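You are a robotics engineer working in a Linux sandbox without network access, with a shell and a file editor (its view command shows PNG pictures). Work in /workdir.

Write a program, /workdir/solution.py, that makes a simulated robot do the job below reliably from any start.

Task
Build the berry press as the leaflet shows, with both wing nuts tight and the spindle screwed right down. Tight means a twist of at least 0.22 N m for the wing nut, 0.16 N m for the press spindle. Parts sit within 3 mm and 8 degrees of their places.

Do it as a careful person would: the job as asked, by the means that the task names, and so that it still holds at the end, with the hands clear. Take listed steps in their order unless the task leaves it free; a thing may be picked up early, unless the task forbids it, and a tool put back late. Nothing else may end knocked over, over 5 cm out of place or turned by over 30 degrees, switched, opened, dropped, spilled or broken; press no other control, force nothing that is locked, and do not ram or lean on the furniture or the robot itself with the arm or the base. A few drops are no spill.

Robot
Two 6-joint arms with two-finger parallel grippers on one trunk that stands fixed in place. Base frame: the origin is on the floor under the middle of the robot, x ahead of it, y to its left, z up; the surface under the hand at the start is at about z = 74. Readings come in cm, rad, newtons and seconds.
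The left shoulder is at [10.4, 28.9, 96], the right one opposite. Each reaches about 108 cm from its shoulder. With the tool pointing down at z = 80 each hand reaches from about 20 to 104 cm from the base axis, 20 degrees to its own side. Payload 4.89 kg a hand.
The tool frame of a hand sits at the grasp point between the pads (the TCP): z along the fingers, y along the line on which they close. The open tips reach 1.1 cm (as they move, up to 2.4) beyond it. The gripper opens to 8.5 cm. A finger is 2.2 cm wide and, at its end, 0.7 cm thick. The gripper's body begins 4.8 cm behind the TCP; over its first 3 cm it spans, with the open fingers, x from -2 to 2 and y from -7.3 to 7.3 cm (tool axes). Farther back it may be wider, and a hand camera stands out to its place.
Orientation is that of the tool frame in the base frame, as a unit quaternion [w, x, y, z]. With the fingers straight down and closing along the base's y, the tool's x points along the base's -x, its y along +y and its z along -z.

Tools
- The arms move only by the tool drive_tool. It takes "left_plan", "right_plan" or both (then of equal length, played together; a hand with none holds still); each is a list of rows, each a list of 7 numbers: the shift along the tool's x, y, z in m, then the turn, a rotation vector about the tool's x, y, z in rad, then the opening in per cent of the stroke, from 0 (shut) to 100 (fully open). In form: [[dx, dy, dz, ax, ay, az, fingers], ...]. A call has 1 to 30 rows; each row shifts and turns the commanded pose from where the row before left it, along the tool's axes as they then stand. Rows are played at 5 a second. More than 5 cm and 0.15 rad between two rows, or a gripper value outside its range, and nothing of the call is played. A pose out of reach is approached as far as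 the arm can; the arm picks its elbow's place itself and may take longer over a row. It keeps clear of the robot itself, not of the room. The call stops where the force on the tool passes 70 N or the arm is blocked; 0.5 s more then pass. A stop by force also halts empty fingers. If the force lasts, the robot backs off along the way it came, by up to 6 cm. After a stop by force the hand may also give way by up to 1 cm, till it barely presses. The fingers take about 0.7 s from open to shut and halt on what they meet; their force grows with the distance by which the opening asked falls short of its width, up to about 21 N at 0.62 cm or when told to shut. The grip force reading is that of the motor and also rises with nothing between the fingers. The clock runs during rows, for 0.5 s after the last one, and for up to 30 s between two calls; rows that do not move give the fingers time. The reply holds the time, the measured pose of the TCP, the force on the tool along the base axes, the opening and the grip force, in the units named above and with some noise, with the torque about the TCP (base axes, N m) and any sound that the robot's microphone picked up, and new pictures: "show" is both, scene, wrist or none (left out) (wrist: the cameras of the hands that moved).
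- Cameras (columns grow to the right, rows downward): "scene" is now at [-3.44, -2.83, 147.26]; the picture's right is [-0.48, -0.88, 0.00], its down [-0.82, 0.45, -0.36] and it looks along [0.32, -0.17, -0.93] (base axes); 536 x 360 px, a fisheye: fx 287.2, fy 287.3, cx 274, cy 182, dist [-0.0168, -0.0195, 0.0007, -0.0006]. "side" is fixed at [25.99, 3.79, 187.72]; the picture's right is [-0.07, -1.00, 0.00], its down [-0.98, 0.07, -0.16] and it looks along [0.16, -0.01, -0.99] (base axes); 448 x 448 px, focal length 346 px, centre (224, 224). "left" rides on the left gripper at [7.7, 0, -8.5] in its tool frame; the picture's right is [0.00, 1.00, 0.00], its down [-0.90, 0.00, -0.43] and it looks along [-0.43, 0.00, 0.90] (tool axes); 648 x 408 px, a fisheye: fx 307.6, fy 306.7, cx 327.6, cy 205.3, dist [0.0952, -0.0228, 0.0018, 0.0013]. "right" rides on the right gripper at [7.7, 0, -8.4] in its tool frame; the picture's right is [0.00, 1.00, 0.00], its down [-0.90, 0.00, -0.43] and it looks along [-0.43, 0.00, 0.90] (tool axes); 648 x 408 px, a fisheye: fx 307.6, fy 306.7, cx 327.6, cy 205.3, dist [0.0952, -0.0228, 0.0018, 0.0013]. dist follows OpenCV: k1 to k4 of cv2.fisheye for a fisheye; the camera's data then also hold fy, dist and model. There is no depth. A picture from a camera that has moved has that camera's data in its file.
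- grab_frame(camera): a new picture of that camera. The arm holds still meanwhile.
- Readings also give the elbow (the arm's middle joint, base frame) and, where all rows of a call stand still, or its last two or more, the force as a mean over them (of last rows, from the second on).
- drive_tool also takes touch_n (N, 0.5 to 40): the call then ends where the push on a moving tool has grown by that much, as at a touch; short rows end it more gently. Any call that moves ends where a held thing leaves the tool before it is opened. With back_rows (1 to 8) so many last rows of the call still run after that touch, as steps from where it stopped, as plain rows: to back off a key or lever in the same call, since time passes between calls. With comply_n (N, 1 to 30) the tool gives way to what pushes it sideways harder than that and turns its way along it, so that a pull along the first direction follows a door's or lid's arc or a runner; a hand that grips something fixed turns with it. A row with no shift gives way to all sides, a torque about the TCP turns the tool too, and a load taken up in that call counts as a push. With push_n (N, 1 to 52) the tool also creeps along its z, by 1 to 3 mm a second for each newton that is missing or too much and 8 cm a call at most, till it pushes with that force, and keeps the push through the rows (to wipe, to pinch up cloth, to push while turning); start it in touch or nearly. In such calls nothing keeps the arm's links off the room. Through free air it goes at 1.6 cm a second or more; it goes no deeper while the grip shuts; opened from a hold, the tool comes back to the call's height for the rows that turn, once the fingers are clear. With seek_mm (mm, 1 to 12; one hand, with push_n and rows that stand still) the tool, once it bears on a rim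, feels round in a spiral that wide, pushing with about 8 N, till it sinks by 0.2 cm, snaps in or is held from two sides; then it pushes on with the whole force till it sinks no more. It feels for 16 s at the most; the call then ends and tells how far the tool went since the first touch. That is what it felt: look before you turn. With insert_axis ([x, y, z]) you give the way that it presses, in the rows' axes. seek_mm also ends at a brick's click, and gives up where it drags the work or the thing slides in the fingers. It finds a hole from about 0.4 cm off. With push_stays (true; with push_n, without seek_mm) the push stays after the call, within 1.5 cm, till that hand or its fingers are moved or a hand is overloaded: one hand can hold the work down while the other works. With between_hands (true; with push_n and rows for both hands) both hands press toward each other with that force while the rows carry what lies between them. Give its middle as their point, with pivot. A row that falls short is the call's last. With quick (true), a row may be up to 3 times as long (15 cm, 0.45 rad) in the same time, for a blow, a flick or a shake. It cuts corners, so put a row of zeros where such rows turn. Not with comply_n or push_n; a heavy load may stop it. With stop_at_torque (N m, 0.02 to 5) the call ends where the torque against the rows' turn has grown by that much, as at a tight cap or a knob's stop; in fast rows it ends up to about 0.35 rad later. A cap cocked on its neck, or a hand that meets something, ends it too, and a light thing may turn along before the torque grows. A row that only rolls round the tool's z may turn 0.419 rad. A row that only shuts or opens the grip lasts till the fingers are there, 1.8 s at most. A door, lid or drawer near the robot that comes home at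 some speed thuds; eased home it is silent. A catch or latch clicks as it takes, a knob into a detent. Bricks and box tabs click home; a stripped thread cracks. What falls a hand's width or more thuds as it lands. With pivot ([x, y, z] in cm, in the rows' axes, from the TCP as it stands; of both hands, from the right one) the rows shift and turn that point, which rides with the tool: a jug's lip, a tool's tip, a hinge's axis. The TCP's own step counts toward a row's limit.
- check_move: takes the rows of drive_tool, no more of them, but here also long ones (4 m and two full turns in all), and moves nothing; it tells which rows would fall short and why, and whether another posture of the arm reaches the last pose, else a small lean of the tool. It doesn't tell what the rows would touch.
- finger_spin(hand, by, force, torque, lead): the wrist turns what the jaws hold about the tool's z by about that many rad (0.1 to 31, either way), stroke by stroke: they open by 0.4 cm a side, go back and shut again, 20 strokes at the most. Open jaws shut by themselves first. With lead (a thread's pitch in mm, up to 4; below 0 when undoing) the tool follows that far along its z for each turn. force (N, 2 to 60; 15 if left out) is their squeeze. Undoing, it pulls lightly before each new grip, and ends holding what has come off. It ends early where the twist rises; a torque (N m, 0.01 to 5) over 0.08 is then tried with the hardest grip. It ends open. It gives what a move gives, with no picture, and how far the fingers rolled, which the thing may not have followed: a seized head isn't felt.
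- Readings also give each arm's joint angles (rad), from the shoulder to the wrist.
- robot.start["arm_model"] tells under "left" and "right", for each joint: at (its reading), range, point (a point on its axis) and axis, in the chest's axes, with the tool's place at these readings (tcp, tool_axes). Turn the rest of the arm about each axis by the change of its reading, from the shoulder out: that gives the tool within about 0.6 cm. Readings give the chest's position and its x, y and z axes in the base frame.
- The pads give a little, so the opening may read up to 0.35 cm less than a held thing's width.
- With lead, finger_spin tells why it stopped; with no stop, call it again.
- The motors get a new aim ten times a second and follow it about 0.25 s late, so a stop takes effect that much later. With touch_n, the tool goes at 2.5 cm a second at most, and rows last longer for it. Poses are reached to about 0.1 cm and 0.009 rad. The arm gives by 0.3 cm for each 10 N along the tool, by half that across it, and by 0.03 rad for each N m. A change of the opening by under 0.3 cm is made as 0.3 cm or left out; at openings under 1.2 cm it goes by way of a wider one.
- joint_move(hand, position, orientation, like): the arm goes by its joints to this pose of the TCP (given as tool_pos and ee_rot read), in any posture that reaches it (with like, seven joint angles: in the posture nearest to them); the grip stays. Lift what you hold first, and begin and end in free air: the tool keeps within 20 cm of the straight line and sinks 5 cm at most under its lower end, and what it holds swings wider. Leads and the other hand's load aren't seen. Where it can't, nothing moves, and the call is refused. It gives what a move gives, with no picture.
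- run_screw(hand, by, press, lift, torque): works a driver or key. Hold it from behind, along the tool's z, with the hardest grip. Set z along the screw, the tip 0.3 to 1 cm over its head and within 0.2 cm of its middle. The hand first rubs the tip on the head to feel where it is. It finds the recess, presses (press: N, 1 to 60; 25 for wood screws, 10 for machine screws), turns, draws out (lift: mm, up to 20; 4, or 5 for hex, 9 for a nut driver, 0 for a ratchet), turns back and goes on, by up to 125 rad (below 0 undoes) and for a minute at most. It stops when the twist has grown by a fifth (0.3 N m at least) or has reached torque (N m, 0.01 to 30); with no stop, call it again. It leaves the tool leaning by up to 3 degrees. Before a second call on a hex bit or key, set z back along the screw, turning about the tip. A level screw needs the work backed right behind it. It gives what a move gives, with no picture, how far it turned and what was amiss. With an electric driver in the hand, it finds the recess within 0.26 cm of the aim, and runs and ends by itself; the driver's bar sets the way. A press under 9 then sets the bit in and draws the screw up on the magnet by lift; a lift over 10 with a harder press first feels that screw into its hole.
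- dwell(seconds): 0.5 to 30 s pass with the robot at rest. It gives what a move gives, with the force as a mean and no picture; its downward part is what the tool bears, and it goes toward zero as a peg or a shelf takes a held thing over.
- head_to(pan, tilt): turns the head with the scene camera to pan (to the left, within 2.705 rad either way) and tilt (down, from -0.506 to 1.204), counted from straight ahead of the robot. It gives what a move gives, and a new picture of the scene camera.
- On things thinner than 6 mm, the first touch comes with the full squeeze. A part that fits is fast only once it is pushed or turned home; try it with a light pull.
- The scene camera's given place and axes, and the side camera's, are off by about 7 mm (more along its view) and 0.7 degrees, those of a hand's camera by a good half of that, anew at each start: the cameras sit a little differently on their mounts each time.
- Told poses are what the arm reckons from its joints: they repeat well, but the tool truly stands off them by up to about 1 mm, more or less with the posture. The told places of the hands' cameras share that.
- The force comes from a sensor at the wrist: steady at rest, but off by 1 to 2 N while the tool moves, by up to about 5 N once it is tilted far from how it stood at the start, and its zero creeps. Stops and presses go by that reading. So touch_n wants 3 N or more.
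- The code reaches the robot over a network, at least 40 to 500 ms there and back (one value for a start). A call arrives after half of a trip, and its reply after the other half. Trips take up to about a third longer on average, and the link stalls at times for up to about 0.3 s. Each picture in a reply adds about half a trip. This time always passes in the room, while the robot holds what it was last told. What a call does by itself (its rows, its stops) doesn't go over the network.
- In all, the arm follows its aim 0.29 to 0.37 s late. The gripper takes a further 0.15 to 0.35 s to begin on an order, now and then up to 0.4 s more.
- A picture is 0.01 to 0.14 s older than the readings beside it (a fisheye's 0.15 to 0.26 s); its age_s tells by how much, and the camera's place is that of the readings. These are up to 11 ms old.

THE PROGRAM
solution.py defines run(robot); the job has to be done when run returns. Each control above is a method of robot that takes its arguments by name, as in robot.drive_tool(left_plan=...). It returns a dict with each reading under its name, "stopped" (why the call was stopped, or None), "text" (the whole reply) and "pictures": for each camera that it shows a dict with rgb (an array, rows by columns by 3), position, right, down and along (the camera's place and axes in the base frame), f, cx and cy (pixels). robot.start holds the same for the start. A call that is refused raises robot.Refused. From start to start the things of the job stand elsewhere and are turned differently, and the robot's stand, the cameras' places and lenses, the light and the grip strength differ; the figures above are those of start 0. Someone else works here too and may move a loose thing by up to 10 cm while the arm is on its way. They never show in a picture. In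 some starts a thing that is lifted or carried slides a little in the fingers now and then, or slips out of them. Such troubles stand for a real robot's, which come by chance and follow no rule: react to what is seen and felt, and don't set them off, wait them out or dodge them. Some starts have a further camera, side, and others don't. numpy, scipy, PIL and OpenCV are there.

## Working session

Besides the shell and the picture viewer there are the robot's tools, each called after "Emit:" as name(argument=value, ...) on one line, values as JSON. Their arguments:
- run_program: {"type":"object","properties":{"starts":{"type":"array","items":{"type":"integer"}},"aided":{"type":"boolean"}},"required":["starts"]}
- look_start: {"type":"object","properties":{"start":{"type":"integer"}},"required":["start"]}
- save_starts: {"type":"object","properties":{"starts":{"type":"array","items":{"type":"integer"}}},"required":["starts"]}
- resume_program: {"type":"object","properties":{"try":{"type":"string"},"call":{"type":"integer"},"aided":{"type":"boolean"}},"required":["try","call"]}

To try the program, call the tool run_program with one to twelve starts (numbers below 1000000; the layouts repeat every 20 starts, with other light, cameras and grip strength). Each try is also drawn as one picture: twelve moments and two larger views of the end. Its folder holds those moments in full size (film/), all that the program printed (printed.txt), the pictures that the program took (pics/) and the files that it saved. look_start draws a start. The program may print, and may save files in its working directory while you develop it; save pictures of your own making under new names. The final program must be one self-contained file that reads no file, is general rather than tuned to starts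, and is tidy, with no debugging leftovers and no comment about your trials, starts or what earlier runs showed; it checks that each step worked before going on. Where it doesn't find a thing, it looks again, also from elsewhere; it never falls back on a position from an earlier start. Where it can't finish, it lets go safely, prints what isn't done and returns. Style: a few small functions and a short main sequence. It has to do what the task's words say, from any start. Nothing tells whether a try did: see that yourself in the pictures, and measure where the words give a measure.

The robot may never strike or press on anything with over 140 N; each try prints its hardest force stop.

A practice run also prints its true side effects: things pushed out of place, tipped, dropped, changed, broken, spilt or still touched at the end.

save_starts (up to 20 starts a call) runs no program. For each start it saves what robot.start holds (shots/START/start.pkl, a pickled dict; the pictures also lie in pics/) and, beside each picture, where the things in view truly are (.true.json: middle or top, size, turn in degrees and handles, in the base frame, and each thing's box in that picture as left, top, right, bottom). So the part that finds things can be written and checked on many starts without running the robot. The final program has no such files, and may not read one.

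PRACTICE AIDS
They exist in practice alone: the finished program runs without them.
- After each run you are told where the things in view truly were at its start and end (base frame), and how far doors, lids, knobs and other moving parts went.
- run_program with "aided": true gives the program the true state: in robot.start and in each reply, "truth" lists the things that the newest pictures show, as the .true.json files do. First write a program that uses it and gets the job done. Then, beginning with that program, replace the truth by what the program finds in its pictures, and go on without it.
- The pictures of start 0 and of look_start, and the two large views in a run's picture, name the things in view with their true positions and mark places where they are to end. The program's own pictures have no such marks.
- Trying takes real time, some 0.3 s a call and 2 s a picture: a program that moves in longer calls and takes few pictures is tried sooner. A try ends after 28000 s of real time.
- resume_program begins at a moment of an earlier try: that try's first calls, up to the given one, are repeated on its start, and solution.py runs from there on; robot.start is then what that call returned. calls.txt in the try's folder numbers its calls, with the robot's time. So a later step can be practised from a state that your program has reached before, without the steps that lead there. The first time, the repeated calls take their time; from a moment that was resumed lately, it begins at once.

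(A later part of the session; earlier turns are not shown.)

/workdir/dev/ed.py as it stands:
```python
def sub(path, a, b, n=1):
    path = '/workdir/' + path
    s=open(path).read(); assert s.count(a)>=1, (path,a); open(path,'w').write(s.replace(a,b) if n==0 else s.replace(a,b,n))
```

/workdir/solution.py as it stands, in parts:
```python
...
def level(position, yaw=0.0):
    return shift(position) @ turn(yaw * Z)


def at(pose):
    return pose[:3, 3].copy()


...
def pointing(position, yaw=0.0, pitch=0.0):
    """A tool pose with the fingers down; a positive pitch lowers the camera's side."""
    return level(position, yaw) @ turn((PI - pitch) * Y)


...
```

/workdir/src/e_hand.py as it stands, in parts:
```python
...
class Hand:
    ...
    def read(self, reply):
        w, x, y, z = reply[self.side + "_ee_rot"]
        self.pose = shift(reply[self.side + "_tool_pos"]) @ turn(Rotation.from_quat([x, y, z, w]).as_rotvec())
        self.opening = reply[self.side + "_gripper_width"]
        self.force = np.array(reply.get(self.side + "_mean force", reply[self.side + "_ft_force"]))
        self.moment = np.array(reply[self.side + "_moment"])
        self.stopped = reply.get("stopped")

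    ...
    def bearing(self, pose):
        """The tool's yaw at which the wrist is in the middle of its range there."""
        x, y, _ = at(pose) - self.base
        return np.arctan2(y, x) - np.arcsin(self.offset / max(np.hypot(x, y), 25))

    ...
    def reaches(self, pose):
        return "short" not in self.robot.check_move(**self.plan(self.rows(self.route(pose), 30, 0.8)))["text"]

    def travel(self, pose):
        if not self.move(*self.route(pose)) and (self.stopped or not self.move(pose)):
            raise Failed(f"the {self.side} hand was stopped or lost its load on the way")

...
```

```bash
cd /workdir && cat src/g_job.py
```

```text
# ---------------------------------------------------------------- keeping track of the table

SURVEY_SPOTS = {"left": [(66, 12), (46, 24)], "right": [(44, -24), (64, -44)]}
# Views of the pan: how far beyond its middle and how high over it, the tool's yaw and its pitch.
PAN_VIEWS = [(3, 26, 0, 0), (-6, 17, 0, 0.5), (3, 16, -1.2, 0), (3, 16, -2.4, 0), (3, 16, 0, 0),
             (3, 16, 1.2, 0), (3, 16, 2.4, 0), (5, 17, 1.8, -0.45)]


class Bench:
    """The two hands, and what is known of the things on the table."""

    def __init__(self, robot):
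        self.hands = [Hand(robot, "left"), Hand(robot, "right")]
        self.loose = {PAN: 1, RACK: 1, PLATE: 1, HOOP: 1, BEAM: 1, NUT: 2, SPINDLE: 1, BLOCK: 1}
        self.seen, self.built, self.surveys = {}, [], 0

    def call(self, hand):
        """Sends the other hand out of the way."""
        self.hands[hand is self.hands[0]].go_home()
        return hand

    def nearest_hands(self, pose):
        return sorted(self.hands, key=lambda hand: norm(hand.base - at(pose)))

    def survey(self):
        """Looks over the whole table, each time from somewhat other places."""
        views, aside = [], 5 * np.sin(self.surveys * np.array([1.3, 2.2, 0]))
        for hand in self.hands:
            hand.gap = STROKE
            for x, y in SURVEY_SPOTS[hand.side]:
                self.call(hand).travel(pointing([x, y, 107] + aside, 0, -0.44))
                views.append(hand.look())
        self.seen = {looks: sightings(views, looks, 0.5) for looks, count in self.loose.items() if count}
        self.surveys += 1

    def seek(self, looks):
        """Yields where such a thing lies, made sure of from right above it; asked for more, looks round anew."""
        for attempt in range(6):
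            if attempt:
                self.survey()
            for guess in self.seen.get(looks, [])[:self.loose[looks]]:
                hand = self.call(self.nearest_hands(guess)[0])
                above = level(at(guess), hand.bearing(guess)) @ pointing([6, 0, 20], 0, -0.44)
                if hand.reaches(above):
                    hand.travel(above)
                    hand.jaws(STROKE)
                    yield from [pose for pose in sightings([hand.look()], looks) if distance(pose, guess) < 3][:1]
        raise Failed("there is no such part to be seen and taken")

    def obstacles(self, target):
        """Points on all things but the one at the target."""
        things = [(pan_edges, self.hands[0].pan), *self.built]
        things += [(looks.edges, pose) for looks, poses in self.seen.items() if looks is not PAN
                   for pose in poses[:self.loose[looks]] if distance(pose, target) > 2.5]
        return np.vstack([apply(pose, shape(np.array([1.0, 1.0, 99.0]))[:, :3]) for shape, pose in things])

    def add(self, part, spot, goal):
        """Notes that the part from the spot is now on the press."""
        self.built.append((part.edges, goal))
        if part.looks in self.loose:
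            self.loose[part.looks] -= 1
            self.seen[part.looks] = [other for other in self.seen[part.looks] if distance(other, spot) > 2.5]


def measure_pan(bench):
    """Finds the pan, and with each hand its exact pose and the mount of that hand's camera."""
    pan = next(bench.seek(PAN)) @ shift(PLATFORM * Z)
    for hand in reversed(bench.hands):
        centre, views = level(at(pan), bench.call(hand).bearing(pan)), []
        hand.travel(centre @ pointing([3, 0, 26]))
        for out, up, yaw, pitch in PAN_VIEWS:
            hand.move(centre @ turn(yaw * Z) @ pointing([out, 0, up], 0, pitch))
            views.append(hand.look())
        hand.mount, hand.pan = solve_mount(views, pan)
        pan = hand.pan
    bench.survey()


# ---------------------------------------------------------------- picking and placing

def choose_grasp(bench, part, spot, mishaps):
    """The hand, a grasp with room for its gripper, and the spot turned to suit; after mishaps it tries others."""
    points = bench.obstacles(spot)
    poses = [spot @ turn(2 * PI * k / part.turns * Z) for k in range(part.turns)]
    ways = [(pose, hold, clearance(pose @ hold.pose, hold.width + part.room, points))
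            for pose in poses for hold in part.grasps]
    for hand in bench.nearest_hands(spot):
        costs = [hold.cost + abs(hand.roll(pose @ hold.pose)) + 2 * max(1.5 - room, 0) for pose, hold, room in ways]
        costs += np.random.default_rng(mishaps).uniform(0, 6 * max(mishaps - 1, 0), len(costs))
        for pose, hold, room in (ways[k] for k in np.argsort(costs)):
            if room > 0.3 and bench.call(hand).reaches(pose @ hold.pose):
                return hand, hold, pose
    raise Failed(f"there is no room to grip the {part.name}")


def pick(hand, part, hold, spot):
    """Takes the part from the spot, after a last look from close by."""
    hand.gap = hold.width + part.room
    hand.travel(shift(3.8 * Z) @ spot @ hold.pose)
    spot, share = fit([hand.look()], part.looks.edges, spot, [0.1, 0.1, 0.03, 0, 0, 0.02])
    if share < 0.3 or not hand.move(shift(3.5 * Z) @ spot @ hold.pose, spot @ hold.pose, step=0.5, touch_n=5):
        raise Failed(f"the {part.name} is no longer where it was")
    hand.jaws(0)
    if abs(hand.opening - hold.width) > 0.3:
        hand.jaws(hold.width + part.room)
        raise Failed(f"the fingers missed the {part.name}")
    hand.held = inv(hand.pose) @ spot @ part.rest
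    hand.move(shift(3 * Z) @ hand.aim, step=1)


def let_go(hand, room):
    hand.jaws(hand.opening + room)
    hand.move(shift(5 * Z) @ hand.aim, step=2)


def free_spot(bench, hand, part, spot):
    """A roomy piece of table near the spot, where the hand can put the held part."""
    points = bench.obstacles(spot)
    own = apply(spot, part.looks.edges(99 * Z)[::4, :3])

    def cost(way):
        gaps = norm((own + way)[:, None, :2] - points[:, :2], axis=-1)
        return norm(way) + 10 * max(np.max(6 + (points[:, 2] - TABLE) / 2 - gaps), 0)

    ways = np.mgrid[40:60:3, -52:53:4, TABLE:TABLE + 1].reshape(3, -1).T - at(spot)
    for way in sorted(ways, key=cost)[:20]:
        if hand.reaches(shift(way) @ spot @ part.rest @ inv(hand.held)):
            return shift(way) @ spot
    return spot


def best_goal(bench, hand, places):
    """Of equally good places in the pan's frame, the one that the hand gets to most easily."""
    points = bench.obstacles(hand.pose)

    def cost(place):
        tool = hand.pan @ place @ inv(hand.held)
        return abs(hand.roll(tool)) + max(1 - clearance(tool, hand.opening, points), 0)

    for place in sorted(places, key=cost):
        if hand.reaches(hand.pan @ place @ inv(hand.held)):
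            return hand.pan @ place
    raise Failed("its place is out of reach")


def went_in(hand, part, goal):
    return (inv(goal) @ hand.pose @ hand.held)[2, 3] < part.heights.inside


POKES = [(0, 0), (0, 0), (0, 1), (0, -1), (1, 0), (-1, 0), (1.3, 1.3), (-1.3, -1.3), (-1.3, 1.3), (1.3, -1.3)]


def look_at_held(hand, part, held, pose):
    """Sees how the part sits in the fingers, from here and from the pose, so against two backgrounds."""
    first = hand.look()
    hand.move(pose)
    second = hand.look()
    if not hand.holds():
        raise Failed(f"the {part.name} slipped out")
    first.pose, first.tool = second.pose, second.tool
    found, share = fit([first, second], part.edges, hand.pose @ held, part.slack)
    hand.held = inv(hand.pose) @ found if share > 0.3 else held


def insert(hand, part, goal, is_in=went_in, push=8):
    """Lowers the held part into its place; where it catches, looks again and tries a little to the side."""
    held, heights = hand.held, part.heights
    over = shift(heights.hover * Z) @ goal @ inv(held)
    hand.travel(shift(5 * Z) @ over)
    for poke in POKES:
        look_at_held(hand, part, held, over)
        tool = goal @ shift(0.12 * np.r_[poke, 0]) @ inv(hand.held)
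        hand.move(shift((heights.entry + 0.7) * Z) @ tool, step=2)
        hand.move(shift(heights.lowest * Z) @ tool, step=0.25, touch_n=push)
        if hand.holds() and is_in(hand, part, goal):
            return
        hand.move(raised(hand.aim, over[2, 3]), shift(5 * Z) @ over, step=2)
    raise Failed(f"the {part.name} doesn't go in")


def put_down(hand, part, spot):
    insert(hand, part, spot @ part.rest, push=4)
    let_go(hand, part.room)


def mount(bench, part, spots, places, **options):
    """Takes the part from the next spot to one of the places, anew after a mishap; gives the hand and that pose."""
    for mishaps, spot in enumerate(spots):
        try:
            hand, hold, spot = choose_grasp(bench, part, spot, mishaps)
            pick(hand, part, hold, spot)
            if hold.makeshift:
                put_down(hand, part, free_spot(bench, hand, part, spot))
                continue
            goal = best_goal(bench, hand, places)
            insert(hand, part, goal, **options)
            bench.add(part, spot, goal)
            return hand, goal
        except Failed as mishap:
            print(f"Trying again: {mishap}.")
            for hand in filter(Hand.holds, bench.hands):
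                put_down(hand, part, spot)


def check_seat(hand, part, goal):
    pose, share = fit([hand.look()], part.edges, goal, [0.1, 0.1, 0.2, 0.02, 0.02, 0.03])


def lay_in(bench, part, spots, places, **options):
    hand, goal = mount(bench, part, spots, places, **options)
    let_go(hand, 0.7 * part.room)
    check_seat(hand, part, goal)
    return hand


def around(position, count):
    return [level(position, 2 * PI * k / count) for k in range(count)]


# ---------------------------------------------------------------- screwing

def thread_caught(hand, *_):
    """Turns the held part under a light push, and feels whether it then withstands a pull."""
    hand.twist(hand.roll(hand.aim) + 2.4, 0.26, push_n=3, stop_at_torque=0.2)
    hand.aim = raised(hand.aim, hand.pose[2, 3])
    for _ in range(6):
        hand.move(shift(0.12 * Z) @ hand.aim)
        hand.rest()
        if hand.force[2] < -4:
            hand.move(shift(-0.12 * Z) @ hand.aim)
            return True
    return False


def tighten(hand, torque):
    """Turns on in small steps till the part withstands the torque; tells whether it came to that."""
    for _ in range(30):
        hand.twist(0.025)
        first = hand.moment[2]
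        hand.rest()
        if min(first, hand.moment[2]) >= torque:
            return True
    return False


def screw_down(hand, position, span, gap, lead, torque, back):
    """Turns the part under the hand by half turns, with the jaws at that gap, till it is tight."""
    for _ in range(20):
        hand.jaws(span + 1.4)
        hand.twist(-back)
        hand.move(pointing(position, yaw_of(hand.aim)))
        unloaded = hand.moment[2]
        hand.jaws(gap)
        while hand.roll(hand.aim) > -1.5:
            ran_free = hand.twist(hand.roll(hand.aim) + 1.6, 0.112, lead, stop_at_torque=0.1)
            if not ran_free and tighten(hand, unloaded + torque):
                let_go(hand, span + 1.4 - hand.opening)
                return
        back = PI + 0.15
    raise Failed("it doesn't get tight")


# ---------------------------------------------------------------- the steps of the leaflet

def set_staves(bench):
    """The slots beside the posts come first, with the hand leaning so that it clears the post."""
    spots = (rack @ place for rack in bench.seek(RACK) for place in RACK_PLACES)
    for slot in (0, 4, 1, 2, 3, 5, 6, 7):
        lay_in(bench, stave_part(0.5 * (slot % 4 == 0)), spots, [SLOTS[slot] @ way for way in around(4.7 * Z, 2)])


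def set_plate(bench):
    lay_in(bench, PLATE_PART, bench.seek(PLATE), around(0 * Z, 12))


def hoop_went_on(hand, part, goal):
    """Where the hoop's far side catches on a stave, it tips in the fingers."""
    pose, _ = fit([hand.look()], hoop_edges, hand.pose @ hand.held, part.slack)
    return went_in(hand, part, goal) and norm(pose[:2, 2]) < 0.035


def set_hoop(bench):
    """The hoop slides the last bit by itself, as the inner finger would pinch a stave."""
    lay_in(bench, HOOP_PART, bench.seek(HOOP), around(4.5 * Z, 2), is_in=hoop_went_on, push=4)


def set_beam(bench):
    lay_in(bench, BEAM_PART, bench.seek(BEAM), around(SHOULDER * Z, 2))


def set_nut(bench, side):
    """The nut is started by its wing tips; then the half open fingers drive its wings like a fork."""
    stud = [side * POST, 0, STUD_TOP - NUT_PART.heights.entry]
    hand, _ = mount(bench, NUT_PART, bench.seek(NUT), around(stud, 36), is_in=thread_caught, push=3)
    seat = hand.pan @ shift([side * POST, 0, BEAM_TOP])
    screw_down(hand, at(seat) + 3.0 * Z, 4.4, 2.6, 0.0, 0.3, back=4.1)
    check_seat(hand, NUT_PART, level(at(seat), yaw_of(hand.pose) + 0.83))


def set_spindle(bench):
    """The spindle is stood in the ring by a leaning hand, and then gripped anew from above."""
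    hand = lay_in(bench, SPINDLE_PART, bench.seek(SPINDLE), around(14.45 * Z, 24))
    seat = hand.pan @ shift(12.85 * Z)
    hand.move(pointing(at(seat) + 8 * Z, hand.bearing(seat) + 1.6))
    screw_down(hand, at(seat) + 1.4 * Z, 4.8, 0.0, 0.4, 0.24, back=0.0)
    check_seat(hand, SPINDLE_PART, seat)


STEPS = [("finding the pan", measure_pan), ("staves", set_staves), ("plate", set_plate), ("hoop", set_hoop),
         ("beam", set_beam), ("first wing nut", lambda bench: set_nut(bench, 1)),
         ("second wing nut", lambda bench: set_nut(bench, -1)), ("spindle", set_spindle)]


def run(robot):
    bench = Bench(robot)
    for done, (name, step) in enumerate(STEPS):
        try:
            step(bench)
        except (Failed, robot.Refused) as failure:
            print(f"Stopped at '{name}': {failure}. Not done:", ", ".join(name for name, _ in STEPS[done:]))
            break
    else:
        print("The press is built.")
    for hand in bench.hands:
        hand.move(*hand.route(hand.home))
```

```bash
cd /workdir && cat dev/dbg.py dev/drop.py dev/x8.py dev/t9.py dev/sm.py dev/dv.py dev/ed.py; ls runs; ls runs/018_start11
```

```text
# ---- debug wrappers
import sys as _sys, pickle as _pickle
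np.set_printoptions(precision=2, suppress=True, linewidth=200)
_D = {'truth': [], 'n': 0, 't': 0, 'log': open('log.txt', 'w'), 'fits': [], 'hand': None}
def _log(*a): print('%6.1f' % _D['t'], *a, file=_D['log'], flush=True)
def _six(T): return np.r_[at(T), np.degrees(rotvec_of(T))].round(2)
class _Robot:
    def __init__(s, r): s.r = r; s.start = r.start; s.Refused = r.Refused
    def __getattr__(s, name):
        def call(**kw):
            out = getattr(s.r, name)(**kw); _D['n'] += 1
            if out.get('truth'): _D['truth'] = out['truth']
            _D['t'] = out.get('time_s', _D['t'])
            if name == 'check_move' and 'short' in out['text']: _log('   check:', out['text'][:130])
            elif name == 'drive_tool':
                extra = [l[:110] for l in out['text'].split('\n') if l[:5] not in ('left_', 'right', 'left ', 'chest', 'head ', 'time_') and 'changed by as much' not in l]
                if extra: _log('   #%d' % _D['n'], extra)
            return out
        return call
def _near(pose):
    if not _D['truth']: return ''
    t = min(_D['truth'], key=lambda t: norm(t['centre'] - at(pose)) + 99 * (t['name'] == 'press pan'))
    return 'T %s %s %s %s' % (t['name'].split()[-1], t['centre'], t['yaw'], t['tilt'])
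_fit0 = fit
def fit(views, shape, guess, slack):
    pose, share = _fit0(views, shape, guess, slack); who = _sys._getframe(1).f_code.co_name.replace('look_at_held', 'insert')
    if who not in ('sightings', 'solve_mount', '<listcomp>'):
        _log('  fit', who, shape.__name__, 'v%d' % views[-1].n, _six(inv(guess) @ pose), '%.2f' % share, at(pose), _near(pose) if who != 'pick' else '')
        _D['fits'].append((who, shape.__name__, views[-1].n, views[-1].side, views[-1].tool, views[-1].opening, views[-1].pose, guess, pose, share, _D['hand'].pan))
        _pickle.dump(_D['fits'], open('fits.pkl', 'wb'))
    return pose, share
_look0 = Hand.look
def _look(self):
    v = _look0(self); v.n = _D['k'] = _D.get('k', -1) + 1; v.side = self.side; _D['hand'] = self; return v
Hand.look = _look
def _wrap(name, after=None):
    f = globals()[name]
    def g(*a, **k):
        try: out = f(*a, **k)
        except Failed as e: _log(name, 'FAILED', e, '#%d' % _D['n']); raise
        if after: _log(name, '#%d' % _D['n'], after(out, *a))
        return out
    globals()[name] = g
_NAMES = {v: k for k, v in list(globals().items()) if isinstance(v, Looks)}
_wrap('pick', lambda o, h, p, g, s: (p.name, h.side, h.opening, round(float(g.cost), 1)))
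_wrap('sightings', lambda o, v, l, *a: '%s v%d %s' % (_NAMES.get(l), v[-1].n, [np.r_[at(p)[:2], np.degrees(yaw_of(p))].round(1).tolist() for p in o]))
_wrap('solve_mount', lambda o, *a: '%s %s' % (_six(o[0]), _six(o[1])))
_wrap('went_in', lambda o, h, p, goal: '%s %s %s F %s' % (p.name, o, _six(inv(goal) @ h.pose @ h.held), h.force))
insert.__defaults__ = tuple(went_in if callable(d) else d for d in insert.__defaults__)
_wrap('thread_caught', lambda o, h, p, goal: '%s %s' % (o, _six(inv(goal) @ h.pose @ h.held)))
_wrap('tighten', lambda o, h, t: '%s %s' % (o, _D.pop('m', None)))
_rest0 = Hand.rest
def _rest(self):
    _rest0(self)
    if _sys._getframe(1).f_code.co_name == 'tighten': _D.setdefault('m', []).append(float(self.moment[2]))
    else: _log('   force', self.force)
Hand.rest = _rest
for _n in ('put_down', 'screw_down'): _wrap(_n, lambda o, *a: '')
for _n in ('insert', 'choose_grasp', 'best_goal', 'mount', 'check_seat'): _wrap(_n)
_run0 = run
def run(robot):
    _run0(_Robot(robot)); _log('end')

# ---- practice only: lets parts fall, to exercise the recoveries
_pick1 = pick
def pick(hand, part, hold, spot):
    _pick1(hand, part, hold, spot)
    rng = _D.setdefault('rng', np.random.default_rng(int(abs(hand.pan[0, 3]) * 1e4)))
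    plan = _D.setdefault('plan', {n: (rng.integers(8) if n == 'stave' else 0) for n in _DROPS})
    plan[part.name] = plan.get(part.name, -1) - 1
    if plan[part.name] == -1:
        up = rng.uniform(0, 6)
        hand.move(shift(np.r_[rng.normal(size=2) * .25, up]) @ hand.aim @ turn(rng.normal(size=3) * .06))
        hand.jaws(hand.opening + 1.5); hand.move(shift(9 * Z) @ hand.aim); hand.jaws(0); _log('DROPPED', part.name, up)

_DROPS = ['stave']
def _staves(bench):
    rack = next(bench.seek(RACK)); spots = iter([rack @ place for place in RACK_PLACES])
    try:
        for slot in (0, 4, 1, 2, 3, 5, 6, 7):
            lay_in(bench, stave_part(0.5 * (slot % 4 == 0)), spots, [SLOTS[slot] @ way for way in around(4.7 * Z, 2)])
    except TypeError: pass
    bench.survey()
    hand = bench.call(bench.hands[0])
    hand.travel(level(at(rack), hand.bearing(rack)) @ pointing([6, 0, 24], 0, -0.44)); hand.look()
    left = [t for t in _D['truth'] if t['name'] == 'oak stave' and norm(t['centre'] - at(hand.pan)) > 7]; views = []
    for t in left[:1]:
        guess = shift(np.r_[t['centre'][:2], TABLE])
        for yaw, out, up, pitch in ((0, 6, 20, -.44), (0, 1, 15, 0), (2, 1, 15, 0), (-2, 1, 15, 0)):
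            hand.travel(level(at(guess), hand.bearing(guess) + yaw) @ pointing([out, 0, up], 0, pitch)); hand.look()
    _pickle.dump((left, rack, hand.pan, {h.side: h.mount for h in bench.hands}), open('fallen.pkl', 'wb'))
STEPS[1:] = [('staves', _staves)]
exec(open('/workdir/dev/dv.py').read())
_f=fit; SH=[]
def fit(*a):
    o=_f(*a); SH.append(o[1]); return o
def job(s):
    d=f'runs/018_start{s}'; left,rack,pan,mounts=pickle.load(open(d+'/fallen.pkl','rb'))
    V=views_of(d,mounts=mounts)[-4:]; t=time.time(); SH.clear()
    pose,share=stave_pose(V,np.r_[left[0]['centre'][:2],TABLE]+[.7,-.7,0])
    print(s,[(l['centre'],l['yaw'],l['tilt']) for l in left],at(pose).round(2),pose[2,:3].round(2),np.sort(SH)[::-1][:8].round(2),round(time.time()-t,1),flush=True)
    return [label(draw(v,whole_stave_edges,pose,size=220),f'{s} {share:.2f}') for v in V]
from multiprocessing import Pool
save('o.png',sum(Pool(2).map(job,(11,12,14,15,16,17,18,19)),[]),8)
import sys,glob,re
import numpy as np
for d in sorted(glob.glob(f'/workdir/runs/{sys.argv[1]}_*'), key=lambda d:int(d.split('start')[1])):
    out=[]
    for l in open(d+'/log.txt'):
        if 'went_in' in l:
            v=np.array(re.search(r'\[(.*?)\]',l).group(1).split(),float); nm=l.split()[3]
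            out.append((nm[:2] if 'True' in l else '')+('(%.1f)'%v[2] if 'False' in l or v[2]>.4 else '')+(' ' if 'True' in l else ''))
        elif 'thread_caught' in l: out.append('nut ' if 'True' in l else '(n)')
        elif 'tighten' in l:
            m=eval(l[l.index('['):]); out.append('T%d:%.2f/%.2f '%(len(m),m[-1],max(m)))
        elif 'FAILED' in l: out.append('<'+' '.join(l.split()[3:6]+l.split()[-2:])+'> ')
        elif 'put_down' in l: out.append('aside ')
    print(d.split('_')[1][5:], ''.join(out)[:600])
import sys, glob, json, pickle, time
from PIL import Image
src = ''.join(open(f).read() for f in sorted(glob.glob('/workdir/src/*.py')))
exec(compile(src, 'solution', 'exec'))
np.set_printoptions(precision=3, suppress=True, linewidth=200)
def loadpic(path):
    d = json.load(open(path.replace('.png', '.json'))); d['rgb'] = np.array(Image.open(path).convert('RGB')); return d
def mkview(path, opening, mount, start=0):
    side = 'left' if 'left' in path else 'right'
    st = pickle.load(open(f'/workdir/shots/{start}/start.pkl', 'rb'))
    tool0 = pointing(st[side + '_tool_pos']); v0 = View(st['pictures'][side], tool0, 8.5, np.eye(4))
    v = View(loadpic(path), tool0, opening, mount); v.tool = v.told @ inv(v0.told) @ tool0
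    return v
def draw(view, shape, pose, size=480, pad=25, guess=None):
    e = outline(shape, view, pose)
    pts, found, normal, st = nearest_edges(view, e, pose, 2)
    uv = view.project(apply(pose, pts)); gap = np.sum(normal * (found - uv), 1)
    if len(uv) == 0: uv = np.array([[0, 0], [647, 407.]]); gap = st = np.zeros(2)
    lo, hi = uv.min(0) - pad, uv.max(0) + pad; c = (lo + hi) / 2; s = size / max(hi - lo)
    M = np.array([[-s, 0, size / 2 + s * c[0]], [0, -s, size / 2 + s * c[1]]])
    im = cv2.warpAffine((255 * (view.rgb / 255) ** .75).astype(np.uint8), M, (size, size), flags=cv2.INTER_CUBIC)
    for p, g, t in zip(uv, gap, st):
        q = M @ np.r_[p, 1]; cv2.circle(im, tuple(np.rint(q * 16).astype(int)), 24, (0, 255, 0) if t > .3 and abs(g) < .9 else (255, 0, 255), -1, cv2.LINE_AA, 4)
    return im
def label(im, t):
    cv2.putText(im, t, (3, 14), 0, .45, (0, 0, 0), 3); cv2.putText(im, t, (3, 14), 0, .45, (255, 255, 0), 1); return im
def save(name, ims, cols=4):
    h = max(i.shape[0] for i in ims); w = max(i.shape[1] for i in ims)
    M = np.zeros((h * ((len(ims) + cols - 1) // cols), w * min(cols, len(ims)), 3), np.uint8)
    for k, i in enumerate(ims):
        if i.ndim == 2: i = np.dstack([i] * 3)
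        M[(k // cols) * h:(k // cols) * h + i.shape[0], (k % cols) * w:(k % cols) * w + i.shape[1]] = i
    Image.fromarray(M).save('/workdir/dev/' + name)
def six(T): return np.r_[at(T), np.degrees(rotvec_of(T))].round(2)
def startno(d): return int(d.rstrip('/').split('start')[-1].split('/')[0])
def views_of(d, opening=8.5, mounts={}):
    fs = [f for f in sorted(glob.glob(d + '/pics/*.png')) if '/000_' not in f]
    return [mkview(f, opening, mounts.get('left' if 'left' in f else 'right', np.eye(4)), startno(d) % 20) for f in fs]
def truths(d):
    out = {}
    for t in json.load(open(d + '/truth.json')): out.setdefault(t['name'], []).append(t)
    return out
def sub(path, a, b, n=1):
    path = '/workdir/' + path
    s=open(path).read(); assert s.count(a)>=1, (path,a); open(path,'w').write(s.replace(a,b) if n==0 else s.replace(a,b,n))
002_start0
003_start0
004_start0
005_start0
006_start0
007_start0
008_start0
009_start0
010_start0
011_start0
012_start0
013_start20
013_start21
013_start22
013_start23
013_start24
013_start25
013_start26
013_start27
013_start28
013_start29
014_start22
015_start30
015_start31
015_start32
015_start33
015_start34
015_start35
015_start36
015_start37
015_start38
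015_start39
015_start41
015_start49
016_start0
016_start1
016_start13
016_start2
016_start3
016_start4
016_start5
016_start6
016_start7
016_start8
017_start0
017_start1
017_start2
017_start3
017_start4
017_start5
017_start6
017_start7
017_start8
017_start9
018_start10
018_start11
018_start12
018_start14
018_start15
018_start16
018_start17
018_start18
018_start19
calls.txt
fallen.pkl
film
film.png
fits.pkl
log.txt
pics
printed.txt
solution.py
```

```bash
cd /workdir && python - <<'E'
exec(open('dev/ed.py').read())
sub('src/g_job.py','''                above = level(at(guess), hand.bearing(guess)) @ pointing([6, 0, 20], 0, -0.44)
                if hand.reaches(above):
                    hand.travel(above)
''','''                above = hand.first_in_reach(level(at(guess), hand.bearing(guess)) @ pointing([out, 0, 20], 0, pitch)
                                            for out, pitch in ((6, -0.44), (2, 0)))
                if above is not None:
                    hand.travel(above)
''')
sub('src/e_hand.py','''    def travel(self, pose):''','''    def first_in_reach(self, poses):
        return next(filter(self.reaches, poses), None)

    def travel(self, pose):''')
E
cat src/*.py dev/dbg.py > solution.py && python -c "import solution"
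```

```text
(no output)
```

Emit:
run_program(starts=[50,51,52,53,54,55,56,57,58,59], aided=true)

```text
start 50: the program ran to its end; ended at 1274 s after 605 calls; force stops 0; side effects: none; picture: runs/019_start50/film.png
truly, at the start (base frame, cm): press pan middle [66.1, -1.8, 81.6], turned -82.0 degrees; pressing plate middle [48.9, 18.6, 76.8], turned 160.0 degrees; oak stave middle [65.2, 31.5, 78.6], turned -88.0 degrees; oak stave middle [65.3, 26.5, 78.6], turned -88.0 degrees; oak stave middle [65.5, 21.5, 78.6], turned -88.0 degrees; oak stave middle [65.7, 16.5, 78.6], turned -88.0 degrees; oak stave middle [70.4, 31.6, 78.6], turned -88.0 degrees; oak stave middle [70.5, 26.7, 78.6], turned -88.0 degrees; oak stave middle [70.7, 21.7, 78.6], turned -88.0 degrees; oak stave middle [70.9, 16.7, 78.6], turned -88.0 degrees; steel hoop middle [64.5, -26.5, 74.9], turned -104.0 degrees; press beam middle [47.6, -1.0, 75.1], turned -83.0 degrees; wing nut middle [51.3, -30.6, 75.1], turned -56.0 degrees; wing nut middle [45.1, -31.0, 75.1], turned 63.0 degrees; press spindle middle [57.9, -50.4, 75.6], turned -171.0 degrees; spindle block middle [62.0, -41.0, 76.8], turned -90.0 degrees
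truly, at the end (base frame, cm): press pan middle [66.1, -1.8, 81.6], turned -82.0 degrees; pressing plate middle [67.3, -1.7, 80.2], turned 137.0 degrees; oak stave middle [62.2, -2.3, 79.4], turned 97.0 degrees; oak stave middle [63.2, 1.5, 79.4], turned 52.0 degrees; oak stave middle [68.1, -6.8, 79.4], turned 7.0 degrees; oak stave middle [66.7, 3.5, 79.4], turned 8.0 degrees; oak stave middle [70.5, 2.5, 79.4], turned 143.0 degrees; oak stave middle [72.5, -0.9, 79.4], turned -82.0 degrees; oak stave middle [71.5, -4.8, 79.4], turned 53.0 degrees; oak stave middle [64.2, -5.8, 79.4], turned -37.0 degrees; steel hoop middle [67.4, -1.8, 82.8], turned -5.0 degrees; press beam middle [67.4, -1.7, 87.3], turned -82.0 degrees; wing nut middle [66.0, 8.7, 89.1], turned -87.0 degrees; wing nut middle [68.7, -11.9, 89.1], turned 97.0 degrees; press spindle middle [67.4, -1.7, 87.3], turned -165.0 degrees; spindle block middle [62.0, -41.0, 76.8], turned -90.0 degrees
Trying again: the hoop is no longer where it was.
The press is built.

start 51: the program ran to its end; ended at 1400 s after 691 calls; force stops 0; side effects: none; picture: runs/019_start51/film.png
truly, at the start (base frame, cm): press pan middle [48.3, 2.5, 81.6], turned -9.0 degrees; pressing plate middle [37.0, 25.1, 76.8], turned 166.0 degrees; oak stave middle [49.3, 37.8, 78.6], turned -76.0 degrees; oak stave middle [50.6, 33.0, 78.6], turned -76.0 degrees; oak stave middle [51.8, 28.1, 78.6], turned -76.0 degrees; oak stave middle [53.1, 23.3, 78.6], turned -76.0 degrees; oak stave middle [54.3, 39.1, 78.6], turned -76.0 degrees; oak stave middle [55.6, 34.3, 78.6], turned -76.0 degrees; oak stave middle [56.8, 29.4, 78.6], turned -76.0 degrees; oak stave middle [58.1, 24.6, 78.6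], turned -76.0 degrees; steel hoop middle [55.8, -22.5, 74.9], turned -79.0 degrees; press beam middle [27.4, 17.4, 75.1], turned -94.0 degrees; wing nut middle [30.9, -4.5, 75.1], turned -58.0 degrees; wing nut middle [34.1, -18.7, 75.1], turned 67.0 degrees; press spindle middle [35.6, -41.9, 75.6], turned -167.0 degrees; press leaflet middle [78.9, 5.1, 87.3], turned -95.0 degrees
truly, at the end (base frame, cm): press pan middle [48.3, 2.4, 81.6], turned -9.0 degrees; pressing plate middle [48.3, 3.6, 80.2], turned 127.0 degrees; oak stave middle [45.5, 7.9, 79.4], turned -144.0 degrees; oak stave middle [44.3, 0.7, 79.4], turned -54.0 degrees; oak stave middle [53.6, 2.9, 79.4], turned -99.0 degrees; oak stave middle [43.4, 4.5, 79.4], turned -100.0 degrees; oak stave middle [49.4, 8.7, 79.4], turned -9.0 degrees; oak stave middle [52.7, 6.7, 79.4], turned -54.0 degrees; oak stave middle [51.6, -0.6, 79.4], turned 36.0 degrees; oak stave middle [47.7, -1.5, 79.4], turned -9.0 degrees; steel hoop middle [48.4, 3.5, 82.8], turned -87.0 degrees; press beam middle [48.6, 3.7, 87.3], turned -9.0 degrees; wing nut middle [38.3, 5.3, 89.1], turned -61.0 degrees; wing nut middle [58.8, 2.0, 89.1], turned 94.0 degrees; press spindle middle [48.6, 3.7, 87.3], turned -123.0 degrees; spindle block middle [47.0, -36.0, 76.8], turned -90.0 degrees
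Trying again: the stave doesn't go in.
Trying again: the stave is no longer where it was.
Trying again: the fingers missed the stave.
Trying again: the fingers missed the stave.
The press is built.

start 52: the program ran to its end; ended at 1245 s after 652 calls; force stops 0; side effects: none; picture: runs/019_start52/film.png
truly, at the start (base frame, cm): press pan middle [55.2, 1.4, 81.6], turned -119.0 degrees; pressing plate middle [34.6, 29.5, 76.8], turned 91.0 degrees; oak stave middle [60.5, 37.7, 78.6], turned -98.0 degrees; oak stave middle [59.8, 32.8, 78.6], turned -98.0 degrees; oak stave middle [59.1, 27.8, 78.6], turned -98.0 degrees; oak stave middle [58.4, 22.9, 78.6], turned -98.0 degrees; oak stave middle [65.6, 37.0, 78.6], turned -98.0 degrees; oak stave middle [64.9, 32.0, 78.6], turned -98.0 degrees; oak stave middle [64.2, 27.1, 78.6], turned -98.0 degrees; oak stave middle [63.5, 22.1, 78.6], turned -98.0 degrees; steel hoop middle [56.2, -22.7, 74.9], turned -82.0 degrees; press beam middle [35.5, 10.4, 75.1], turned 98.0 degrees; wing nut middle [43.6, -24.8, 75.1], turned 92.0 degrees; wing nut middle [36.8, -24.3, 75.1], turned -55.0 degrees; press spindle middle [59.6, -43.3, 75.6], turned -167.0 degrees; press leaflet middle [82.4, -0.4, 87.3], turned -92.0 degrees
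truly, at the end (base frame, cm): press pan middle [55.2, 1.4, 81.6], turned -119.0 degrees; pressing plate middle [56.2, 0.8, 80.2], turned 63.0 degrees; oak stave middle [51.8, 3.3, 79.4], turned -119.0 degrees; oak stave middle [54.9, 5.8, 79.4], turned -164.0 degrees; oak stave middle [53.7, -3.7, 79.4], turned 151.0 degrees; oak stave middle [58.9, 5.3, 79.4], turned -29.0 degrees; oak stave middle [60.8, -1.8, 79.4], turned -118.0 degrees; oak stave middle [57.7, -4.2, 79.4], turned -164.0 degrees; oak stave middle [61.3, 2.2, 79.4], turned 106.0 degrees; oak stave middle [51.3, -0.6, 79.4], turned 106.0 degrees; steel hoop middle [56.3, 0.8, 82.8], turned -20.0 degrees; press beam middle [56.4, 0.8, 87.3], turned -119.0 degrees; wing nut middle [61.4, 9.8, 89.1], turned 110.0 degrees; wing nut middle [51.2, -8.3, 89.1], turned -95.0 degrees; press spindle middle [56.4, 0.8, 87.3], turned -137.0 degrees; spindle block middle [52.0, -36.0, 76.8], turned -90.0 degrees
Trying again: the stave slipped out.
Trying again: the fingers missed the stave.
Trying again: the fingers missed the stave.
Trying again: the fingers missed the stave.
Trying again: the stave is no longer where it was.
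Trying again: the stave is no longer where it was.
The press is built.

start 53: the program ran to its end; ended at 1192 s after 672 calls; force stops 0; side effects: none; picture: runs/019_start53/film.png
truly, at the start (base frame, cm): press pan middle [56.7, -7.6, 81.6], turned -5.0 degrees; pressing plate middle [37.1, 9.7, 76.8], turned 104.0 degrees; oak stave middle [59.5, 28.0, 78.6], turned -115.0 degrees; oak stave middle [57.4, 23.4, 78.6], turned -115.0 degrees; oak stave middle [55.3, 18.9, 78.6], turned -115.0 degrees; oak stave middle [53.2, 14.4, 78.6], turned -115.0 degrees; oak stave middle [64.2, 25.8, 78.6], turned -115.0 degrees; oak stave middle [62.1, 21.3, 78.6], turned -115.0 degrees; oak stave middle [60.0, 16.7, 78.6], turned -115.0 degrees; oak stave middle [57.9, 12.2, 78.6], turned -115.0 degrees; steel hoop middle [50.2, -30.3, 74.9], turned -178.0 degrees; press beam middle [36.4, -9.9, 75.1], turned 71.0 degrees; wing nut middle [37.8, -35.8, 75.1], turned 40.0 degrees; wing nut middle [41.1, -46.1, 75.1], turned 145.0 degrees; press spindle middle [52.9, -48.0, 75.8], turned 144.0 degrees; stave rack middle [58.7, 20.1, 75.2], turned -115.0 degrees
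truly, at the end (base frame, cm): press pan middle [56.5, -8.5, 81.6], turned -11.0 degrees; pressing plate middle [56.7, -7.4, 80.2], turned 85.0 degrees; oak stave middle [55.7, -12.3, 79.4], turned 169.0 degrees; oak stave middle [52.4, -10.2, 79.4], turned 124.0 degrees; oak stave middle [61.8, -8.2, 79.4], turned 79.0 degrees; oak stave middle [51.6, -6.2, 79.4], turned 79.0 degrees; oak stave middle [53.8, -3.0, 79.4], turned -146.0 degrees; oak stave middle [57.6, -2.2, 79.4], turned 169.0 degrees; oak stave middle [61.0, -4.3, 79.4], turned 125.0 degrees; oak stave middle [59.6, -11.5, 79.4], turned -146.0 degrees; steel hoop middle [56.8, -7.4, 82.8], turned 170.0 degrees; press beam middle [56.8, -7.3, 87.3], turned -11.0 degrees; wing nut middle [37.8, -35.4, 74.9], turned 34.0 degrees; wing nut middle [46.5, -5.3, 89.1], turned 4.0 degrees; press spindle middle [52.9, -48.0, 75.8], turned 144.0 degrees; spindle block middle [57.8, -47.0, 76.8], turned -94.0 degrees
Trying again: the wing nut doesn't go in.
Stopped at 'second wing nut': there is no such part to be seen and taken. Not done: second wing nut, spindle

start 54: the program ran to its end; ended at 1259 s after 638 calls; force stops 0; side effects: none; picture: runs/019_start54/film.png
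truly, at the start (base frame, cm): press pan middle [41.6, -7.2, 81.6], turned -89.0 degrees; pressing plate middle [30.5, 12.4, 76.8], turned -11.0 degrees; oak stave middle [48.7, 28.3, 78.6], turned -89.0 degrees; oak stave middle [48.8, 23.3, 78.6], turned -89.0 degrees; oak stave middle [49.0, 18.3, 78.6], turned -89.0 degrees; oak stave middle [49.1, 13.3, 78.6], turned -89.0 degrees; oak stave middle [53.9, 28.4, 78.6], turned -89.0 degrees; oak stave middle [54.0, 23.4, 78.6], turned -89.0 degrees; oak stave middle [54.2, 18.4, 78.6], turned -89.0 degrees; oak stave middle [54.3, 13.4, 78.6], turned -89.0 degrees; steel hoop middle [49.8, -29.9, 74.9], turned 126.0 degrees; press beam middle [25.3, -10.6, 75.1], turned -99.0 degrees; wing nut middle [35.8, -30.2, 75.1], turned 11.0 degrees; wing nut middle [25.1, -43.7, 75.1], turned -156.0 degrees; press spindle middle [57.6, -51.4, 75.6], turned 155.0 degrees; press leaflet middle [75.9, -5.7, 87.3], turned -92.0 degrees
truly, at the end (base frame, cm): press pan middle [41.6, -7.3, 81.6], turned -89.0 degrees; pressing plate middle [42.8, -7.3, 80.2], turned -10.0 degrees; oak stave middle [37.7, -7.3, 79.4], turned -90.0 degrees; oak stave middle [39.2, -3.6, 79.4], turned 46.0 degrees; oak stave middle [43.0, -12.4, 79.4], turned 1.0 degrees; oak stave middle [42.8, -2.0, 79.4], turned 0.0 degrees; oak stave middle [46.5, -3.5, 79.4], turned -44.0 degrees; oak stave middle [48.1, -7.1, 79.4], turned -89.0 degrees; oak stave middle [46.6, -10.9, 79.4], turned 45.0 degrees; oak stave middle [39.3, -10.9, 79.4], turned -44.0 degrees; steel hoop middle [42.9, -7.2, 82.8], turned -143.0 degrees; press beam middle [42.9, -7.2, 87.3], turned -90.0 degrees; wing nut middle [42.8, 3.2, 89.1], turned 102.0 degrees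; wing nut middle [43.0, -17.6, 89.1], turned -106.0 degrees; press spindle middle [42.9, -7.2, 87.3], turned -139.0 degrees; spindle block middle [42.0, -46.0, 76.8], turned -90.0 degrees
The press is built.

start 55: the program ran to its end; ended at 1358 s after 597 calls; force stops 0; side effects: none; picture: runs/019_start55/film.png
truly, at the start (base frame, cm): press pan middle [52.2, 1.5, 81.6], turned -97.0 degrees; pressing plate middle [33.0, 35.4, 76.8], turned -161.0 degrees; oak stave middle [53.1, 39.7, 78.6], turned -105.0 degrees; oak stave middle [51.8, 34.9, 78.6], turned -105.0 degrees; oak stave middle [50.5, 30.1, 78.6], turned -105.0 degrees; oak stave middle [49.3, 25.2, 78.6], turned -105.0 degrees; oak stave middle [58.1, 38.4, 78.6], turned -105.0 degrees; oak stave middle [56.9, 33.5, 78.6], turned -105.0 degrees; oak stave middle [55.6, 28.7, 78.6], turned -105.0 degrees; oak stave middle [54.3, 23.9, 78.6], turned -105.0 degrees; steel hoop middle [53.0, -21.7, 74.9], turned -110.0 degrees; press beam middle [33.9, 10.3, 75.1], turned -102.0 degrees; wing nut middle [32.0, -7.3, 75.1], turned -41.0 degrees; wing nut middle [36.3, -21.0, 75.1], turned -163.0 degrees; press spindle middle [55.4, -46.7, 75.6], turned -6.0 degrees; stave rack middle [53.7, 31.8, 75.2], turned -105.0 degrees
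truly, at the end (base frame, cm): press pan middle [52.3, 1.5, 81.6], turned -97.0 degrees; pressing plate middle [53.7, 1.2, 80.2], turned 132.0 degrees; oak stave middle [48.5, 2.0, 79.4], turned 83.0 degrees; oak stave middle [50.4, 5.5, 79.4], turned -142.0 degrees; oak stave middle [52.8, -3.7, 79.4], turned 173.0 degrees; oak stave middle [54.2, 6.5, 79.4], turned 173.0 degrees; oak stave middle [57.6, 4.5, 79.4], turned 128.0 degrees; oak stave middle [58.7, 0.7, 79.4], turned 83.0 degrees; oak stave middle [56.7, -2.7, 79.4], turned -143.0 degrees; oak stave middle [49.5, -1.7, 79.4], turned 128.0 degrees; steel hoop middle [53.8, 1.5, 82.8], turned -26.0 degrees; press beam middle [53.5, 1.4, 87.3], turned -97.0 degrees; wing nut middle [54.9, 11.7, 89.1], turned -82.0 degrees; wing nut middle [52.2, -8.9, 89.1], turned 164.0 degrees; press spindle middle [53.5, 1.4, 87.3], turned -142.0 degrees; spindle block middle [47.0, -36.0, 76.8], turned -90.0 degrees
The press is built.

start 56: the program ran to its end; ended at 1102 s after 571 calls; force stops 0; side effects: none; picture: runs/019_start56/film.png
truly, at the start (base frame, cm): press pan middle [46.8, 4.0, 81.6], turned 89.0 degrees; pressing plate middle [31.5, 25.4, 76.8], turned -2.0 degrees; oak stave middle [46.9, 35.7, 78.6], turned -73.0 degrees; oak stave middle [48.4, 30.9, 78.6], turned -73.0 degrees; oak stave middle [49.8, 26.1, 78.6], turned -73.0 degrees; oak stave middle [51.3, 21.3, 78.6], turned -73.0 degrees; oak stave middle [51.9, 37.2, 78.6], turned -73.0 degrees; oak stave middle [53.4, 32.4, 78.6], turned -73.0 degrees; oak stave middle [54.8, 27.6, 78.6], turned -73.0 degrees; oak stave middle [56.2, 22.8, 78.6], turned -73.0 degrees; steel hoop middle [49.7,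 -20.3, 74.9], turned -88.0 degrees; press beam middle [32.0, 2.2, 75.1], turned -85.0 degrees; wing nut middle [37.6, -25.0, 75.1], turned 110.0 degrees; wing nut middle [30.4, -23.8, 75.1], turned -78.0 degrees; press spindle middle [51.7, -44.2, 75.6], turned -118.0 degrees; stave rack middle [51.6, 29.3, 75.2], turned -73.0 degrees
truly, at the end (base frame, cm): press pan middle [46.8, 4.0, 81.6], turned 89.0 degrees; pressing plate middle [45.5, 4.0, 80.2], turned -33.0 degrees; oak stave middle [40.4, 4.1, 79.4], turned -91.0 degrees; oak stave middle [42.0, 7.8, 79.4], turned 44.0 degrees; oak stave middle [45.5, -1.2, 79.4], turned -1.0 degrees; oak stave middle [45.7, 9.2, 79.4], turned -1.0 degrees; oak stave middle [49.3, 7.6, 79.4], turned -46.0 degrees; oak stave middle [50.8, 3.9, 79.4], turned -91.0 degrees; oak stave middle [49.2, 0.3, 79.4], turned 44.0 degrees; oak stave middle [41.9, 0.4, 79.4], turned -46.0 degrees; steel hoop middle [45.6, 4.0, 82.8], turned 1.0 degrees; press beam middle [45.6, 4.0, 87.3], turned -91.0 degrees; wing nut middle [45.4, -6.4, 89.1], turned 109.0 degrees; wing nut middle [45.8, 14.4, 89.1], turned -62.0 degrees; press spindle middle [45.6, 4.0, 87.3], turned 139.0 degrees; spindle block middle [56.8, -38.2, 76.8], turned -97.0 degrees
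The press is built.

start 57: the program ran to its end; ended at 1185 s after 652 calls; force stops 0; side effects: none; picture: runs/019_start57/film.png
truly, at the start (base frame, cm): press pan middle [47.0, -4.5, 81.6], turned 89.0 degrees; pressing plate middle [27.9, 8.0, 76.8], turned -33.0 degrees; oak stave middle [47.0, 32.0, 78.6], turned -101.0 degrees; oak stave middle [46.0, 27.1, 78.6], turned -101.0 degrees; oak stave middle [45.1, 22.2, 78.6], turned -101.0 degrees; oak stave middle [44.1, 17.3, 78.6], turned -101.0 degrees; oak stave middle [52.1, 31.0, 78.6], turned -101.0 degrees; oak stave middle [51.1, 26.1, 78.6], turned -101.0 degrees; oak stave middle [50.2, 21.2, 78.6], turned -101.0 degrees; oak stave middle [49.2, 16.3, 78.6], turned -101.0 degrees; steel hoop middle [52.8, -28.3, 74.9], turned -77.0 degrees; press beam middle [27.7, -24.6, 75.1], turned -84.0 degrees; wing nut middle [40.4, -19.4, 75.1], turned 1.0 degrees; wing nut middle [37.3, -25.3, 75.1], turned 47.0 degrees; press spindle middle [60.0, -40.5, 75.6], turned 103.0 degrees; stave rack middle [48.1, 24.1, 75.2], turned -101.0 degrees
truly, at the end (base frame, cm): press pan middle [47.0, -4.5, 81.6], turned 89.0 degrees; pressing plate middle [45.7, -4.5, 80.2], turned -34.0 degrees; oak stave middle [40.5, -4.4, 79.4], turned 89.0 degrees; oak stave middle [42.2, -0.7, 79.4], turned -136.0 degrees; oak stave middle [45.6, -9.7, 79.4], turned -1.0 degrees; oak stave middle [45.9, 0.7, 79.4], turned -1.0 degrees; oak stave middle [49.5, -0.9, 79.4], turned 134.0 degrees; oak stave middle [50.9, -4.6, 79.4], turned 89.0 degrees; oak stave middle [49.3, -8.2, 79.4], turned -136.0 degrees; oak stave middle [42.0, -8.1, 79.4], turned -46.0 degrees; steel hoop middle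 [45.7, -4.5, 82.8], turned 10.0 degrees; press beam middle [45.8, -4.6, 87.3], turned 89.0 degrees; wing nut middle [45.5, -14.9, 89.1], turned -84.0 degrees; wing nut middle [45.9, 5.9, 89.1], turned 71.0 degrees; press spindle middle [45.8, -4.6, 87.3], turned -140.0 degrees; spindle block middle [42.0, -41.0, 76.8], turned -90.0 degrees
The press is built.

start 58: the program ran to its end; ended at 1159 s after 566 calls; force stops 0; side effects: none; picture: runs/019_start58/film.png
truly, at the start (base frame, cm): press pan middle [56.7, -7.2, 81.6], turned -97.0 degrees; pressing plate middle [44.5, 24.9, 76.8], turned -116.0 degrees; oak stave middle [63.2, 29.0, 78.6], turned -88.0 degrees; oak stave middle [63.3, 24.0, 78.6], turned -88.0 degrees; oak stave middle [63.5, 19.0, 78.6], turned -88.0 degrees; oak stave middle [63.7, 14.0, 78.6], turned -88.0 degrees; oak stave middle [68.4, 29.2, 78.6], turned -88.0 degrees; oak stave middle [68.5, 24.2, 78.6], turned -88.0 degrees; oak stave middle [68.7, 19.2, 78.6], turned -88.0 degrees; oak stave middle [68.9, 14.2, 78.6], turned -88.0 degrees; steel hoop middle [52.9, -30.9, 74.9], turned 105.0 degrees; press beam middle [38.9, -4.7, 75.1], turned 102.0 degrees; wing nut middle [44.2, -44.6, 75.1], turned 150.0 degrees; wing nut middle [35.0, -28.3, 75.1], turned 174.0 degrees; press spindle middle [35.0, -48.0, 75.6], turned -118.0 degrees; stave rack middle [66.0, 21.6, 75.2], turned -88.0 degrees
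truly, at the end (base frame, cm): press pan middle [56.7, -7.2, 81.6], turned -97.0 degrees; pressing plate middle [58.0, -7.3, 80.2], turned -154.0 degrees; oak stave middle [52.9, -6.7, 79.4], turned -97.0 degrees; oak stave middle [54.8, -3.3, 79.4], turned 38.0 degrees; oak stave middle [57.4, -12.6, 79.4], turned -7.0 degrees; oak stave middle [58.6, -2.2, 79.4], turned -7.0 degrees; oak stave middle [62.1, -4.2, 79.4], turned -52.0 degrees; oak stave middle [63.2, -8.0, 79.4], turned -97.0 degrees; oak stave middle [61.2, -11.5, 79.4], turned 38.0 degrees; oak stave middle [53.9, -10.5, 79.4], turned -52.0 degrees; steel hoop middle [58.0, -7.4, 82.8], turned -142.0 degrees; press beam middle [58.0, -7.3, 87.3], turned 83.0 degrees; wing nut middle [56.7, -17.7, 89.1], turned 92.0 degrees; wing nut middle [59.3, 3.0, 89.1], turned 112.0 degrees; press spindle middle [58.0, -7.3, 87.3], turned -145.0 degrees; spindle block middle [52.0, -46.0, 76.8], turned -90.0 degrees
The press is built.

start 59: the program ran to its end; ended at 1228 s after 683 calls; force stops 0; side effects: none; picture: runs/019_start59/film.png
truly, at the start (base frame, cm): press pan middle [53.0, -14.5, 81.6], turned -96.0 degrees; pressing plate middle [37.8, 11.2, 76.8], turned -113.0 degrees; oak stave middle [55.9, 30.1, 78.6], turned -114.0 degrees; oak stave middle [53.9, 25.5, 78.6], turned -114.0 degrees; oak stave middle [51.9, 20.9, 78.6], turned -114.0 degrees; oak stave middle [49.9, 16.4, 78.6], turned -114.0 degrees; oak stave middle [60.6, 28.0, 78.6], turned -114.0 degrees; oak stave middle [58.6, 23.4, 78.6], turned -114.0 degrees; oak stave middle [56.6, 18.9, 78.6], turned -114.0 degrees; oak stave middle [54.7, 14.3, 78.6], turned -114.0 degrees; steel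 hoop middle [52.1, -35.3, 74.9], turned 89.0 degrees; press beam middle [37.9, -17.9, 75.1], turned -94.0 degrees; wing nut middle [39.3, -36.9, 75.1], turned 36.0 degrees; wing nut middle [38.8, -45.5, 75.1], turned 100.0 degrees; press spindle middle [55.3, -55.5, 75.6], turned 13.0 degrees; press leaflet middle [80.3, -17.3, 87.3], turned -75.0 degrees
truly, at the end (base frame, cm): press pan middle [53.0, -14.5, 81.6], turned -95.0 degrees; pressing plate middle [54.2, -14.4, 80.2], turned -118.0 degrees; oak stave middle [49.1, -14.1, 79.4], turned 85.0 degrees; oak stave middle [51.0, -10.6, 79.4], turned -140.0 degrees; oak stave middle [53.8, -19.7, 79.4], turned 175.0 degrees; oak stave middle [54.7, -9.4, 79.4], turned 175.0 degrees; oak stave middle [58.3, -11.3, 79.4], turned 130.0 degrees; oak stave middle [59.5, -15.1, 79.4], turned 85.0 degrees; oak stave middle [57.5, -18.6, 79.4], turned -140.0 degrees; oak stave middle [50.3, -17.9, 79.4], turned 130.0 degrees; steel hoop middle [54.3, -14.6, 82.8], turned -124.0 degrees; press beam middle [54.2, -14.5, 87.3], turned -95.0 degrees; wing nut middle [55.2, -4.2, 89.1], turned 45.0 degrees; wing nut middle [53.3, -24.9, 89.1], turned 84.0 degrees; press spindle middle [54.2, -14.5, 87.3], turned -170.0 degrees; spindle block middle [52.0, -46.0, 76.8], turned -90.0 degrees
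The press is built.
```

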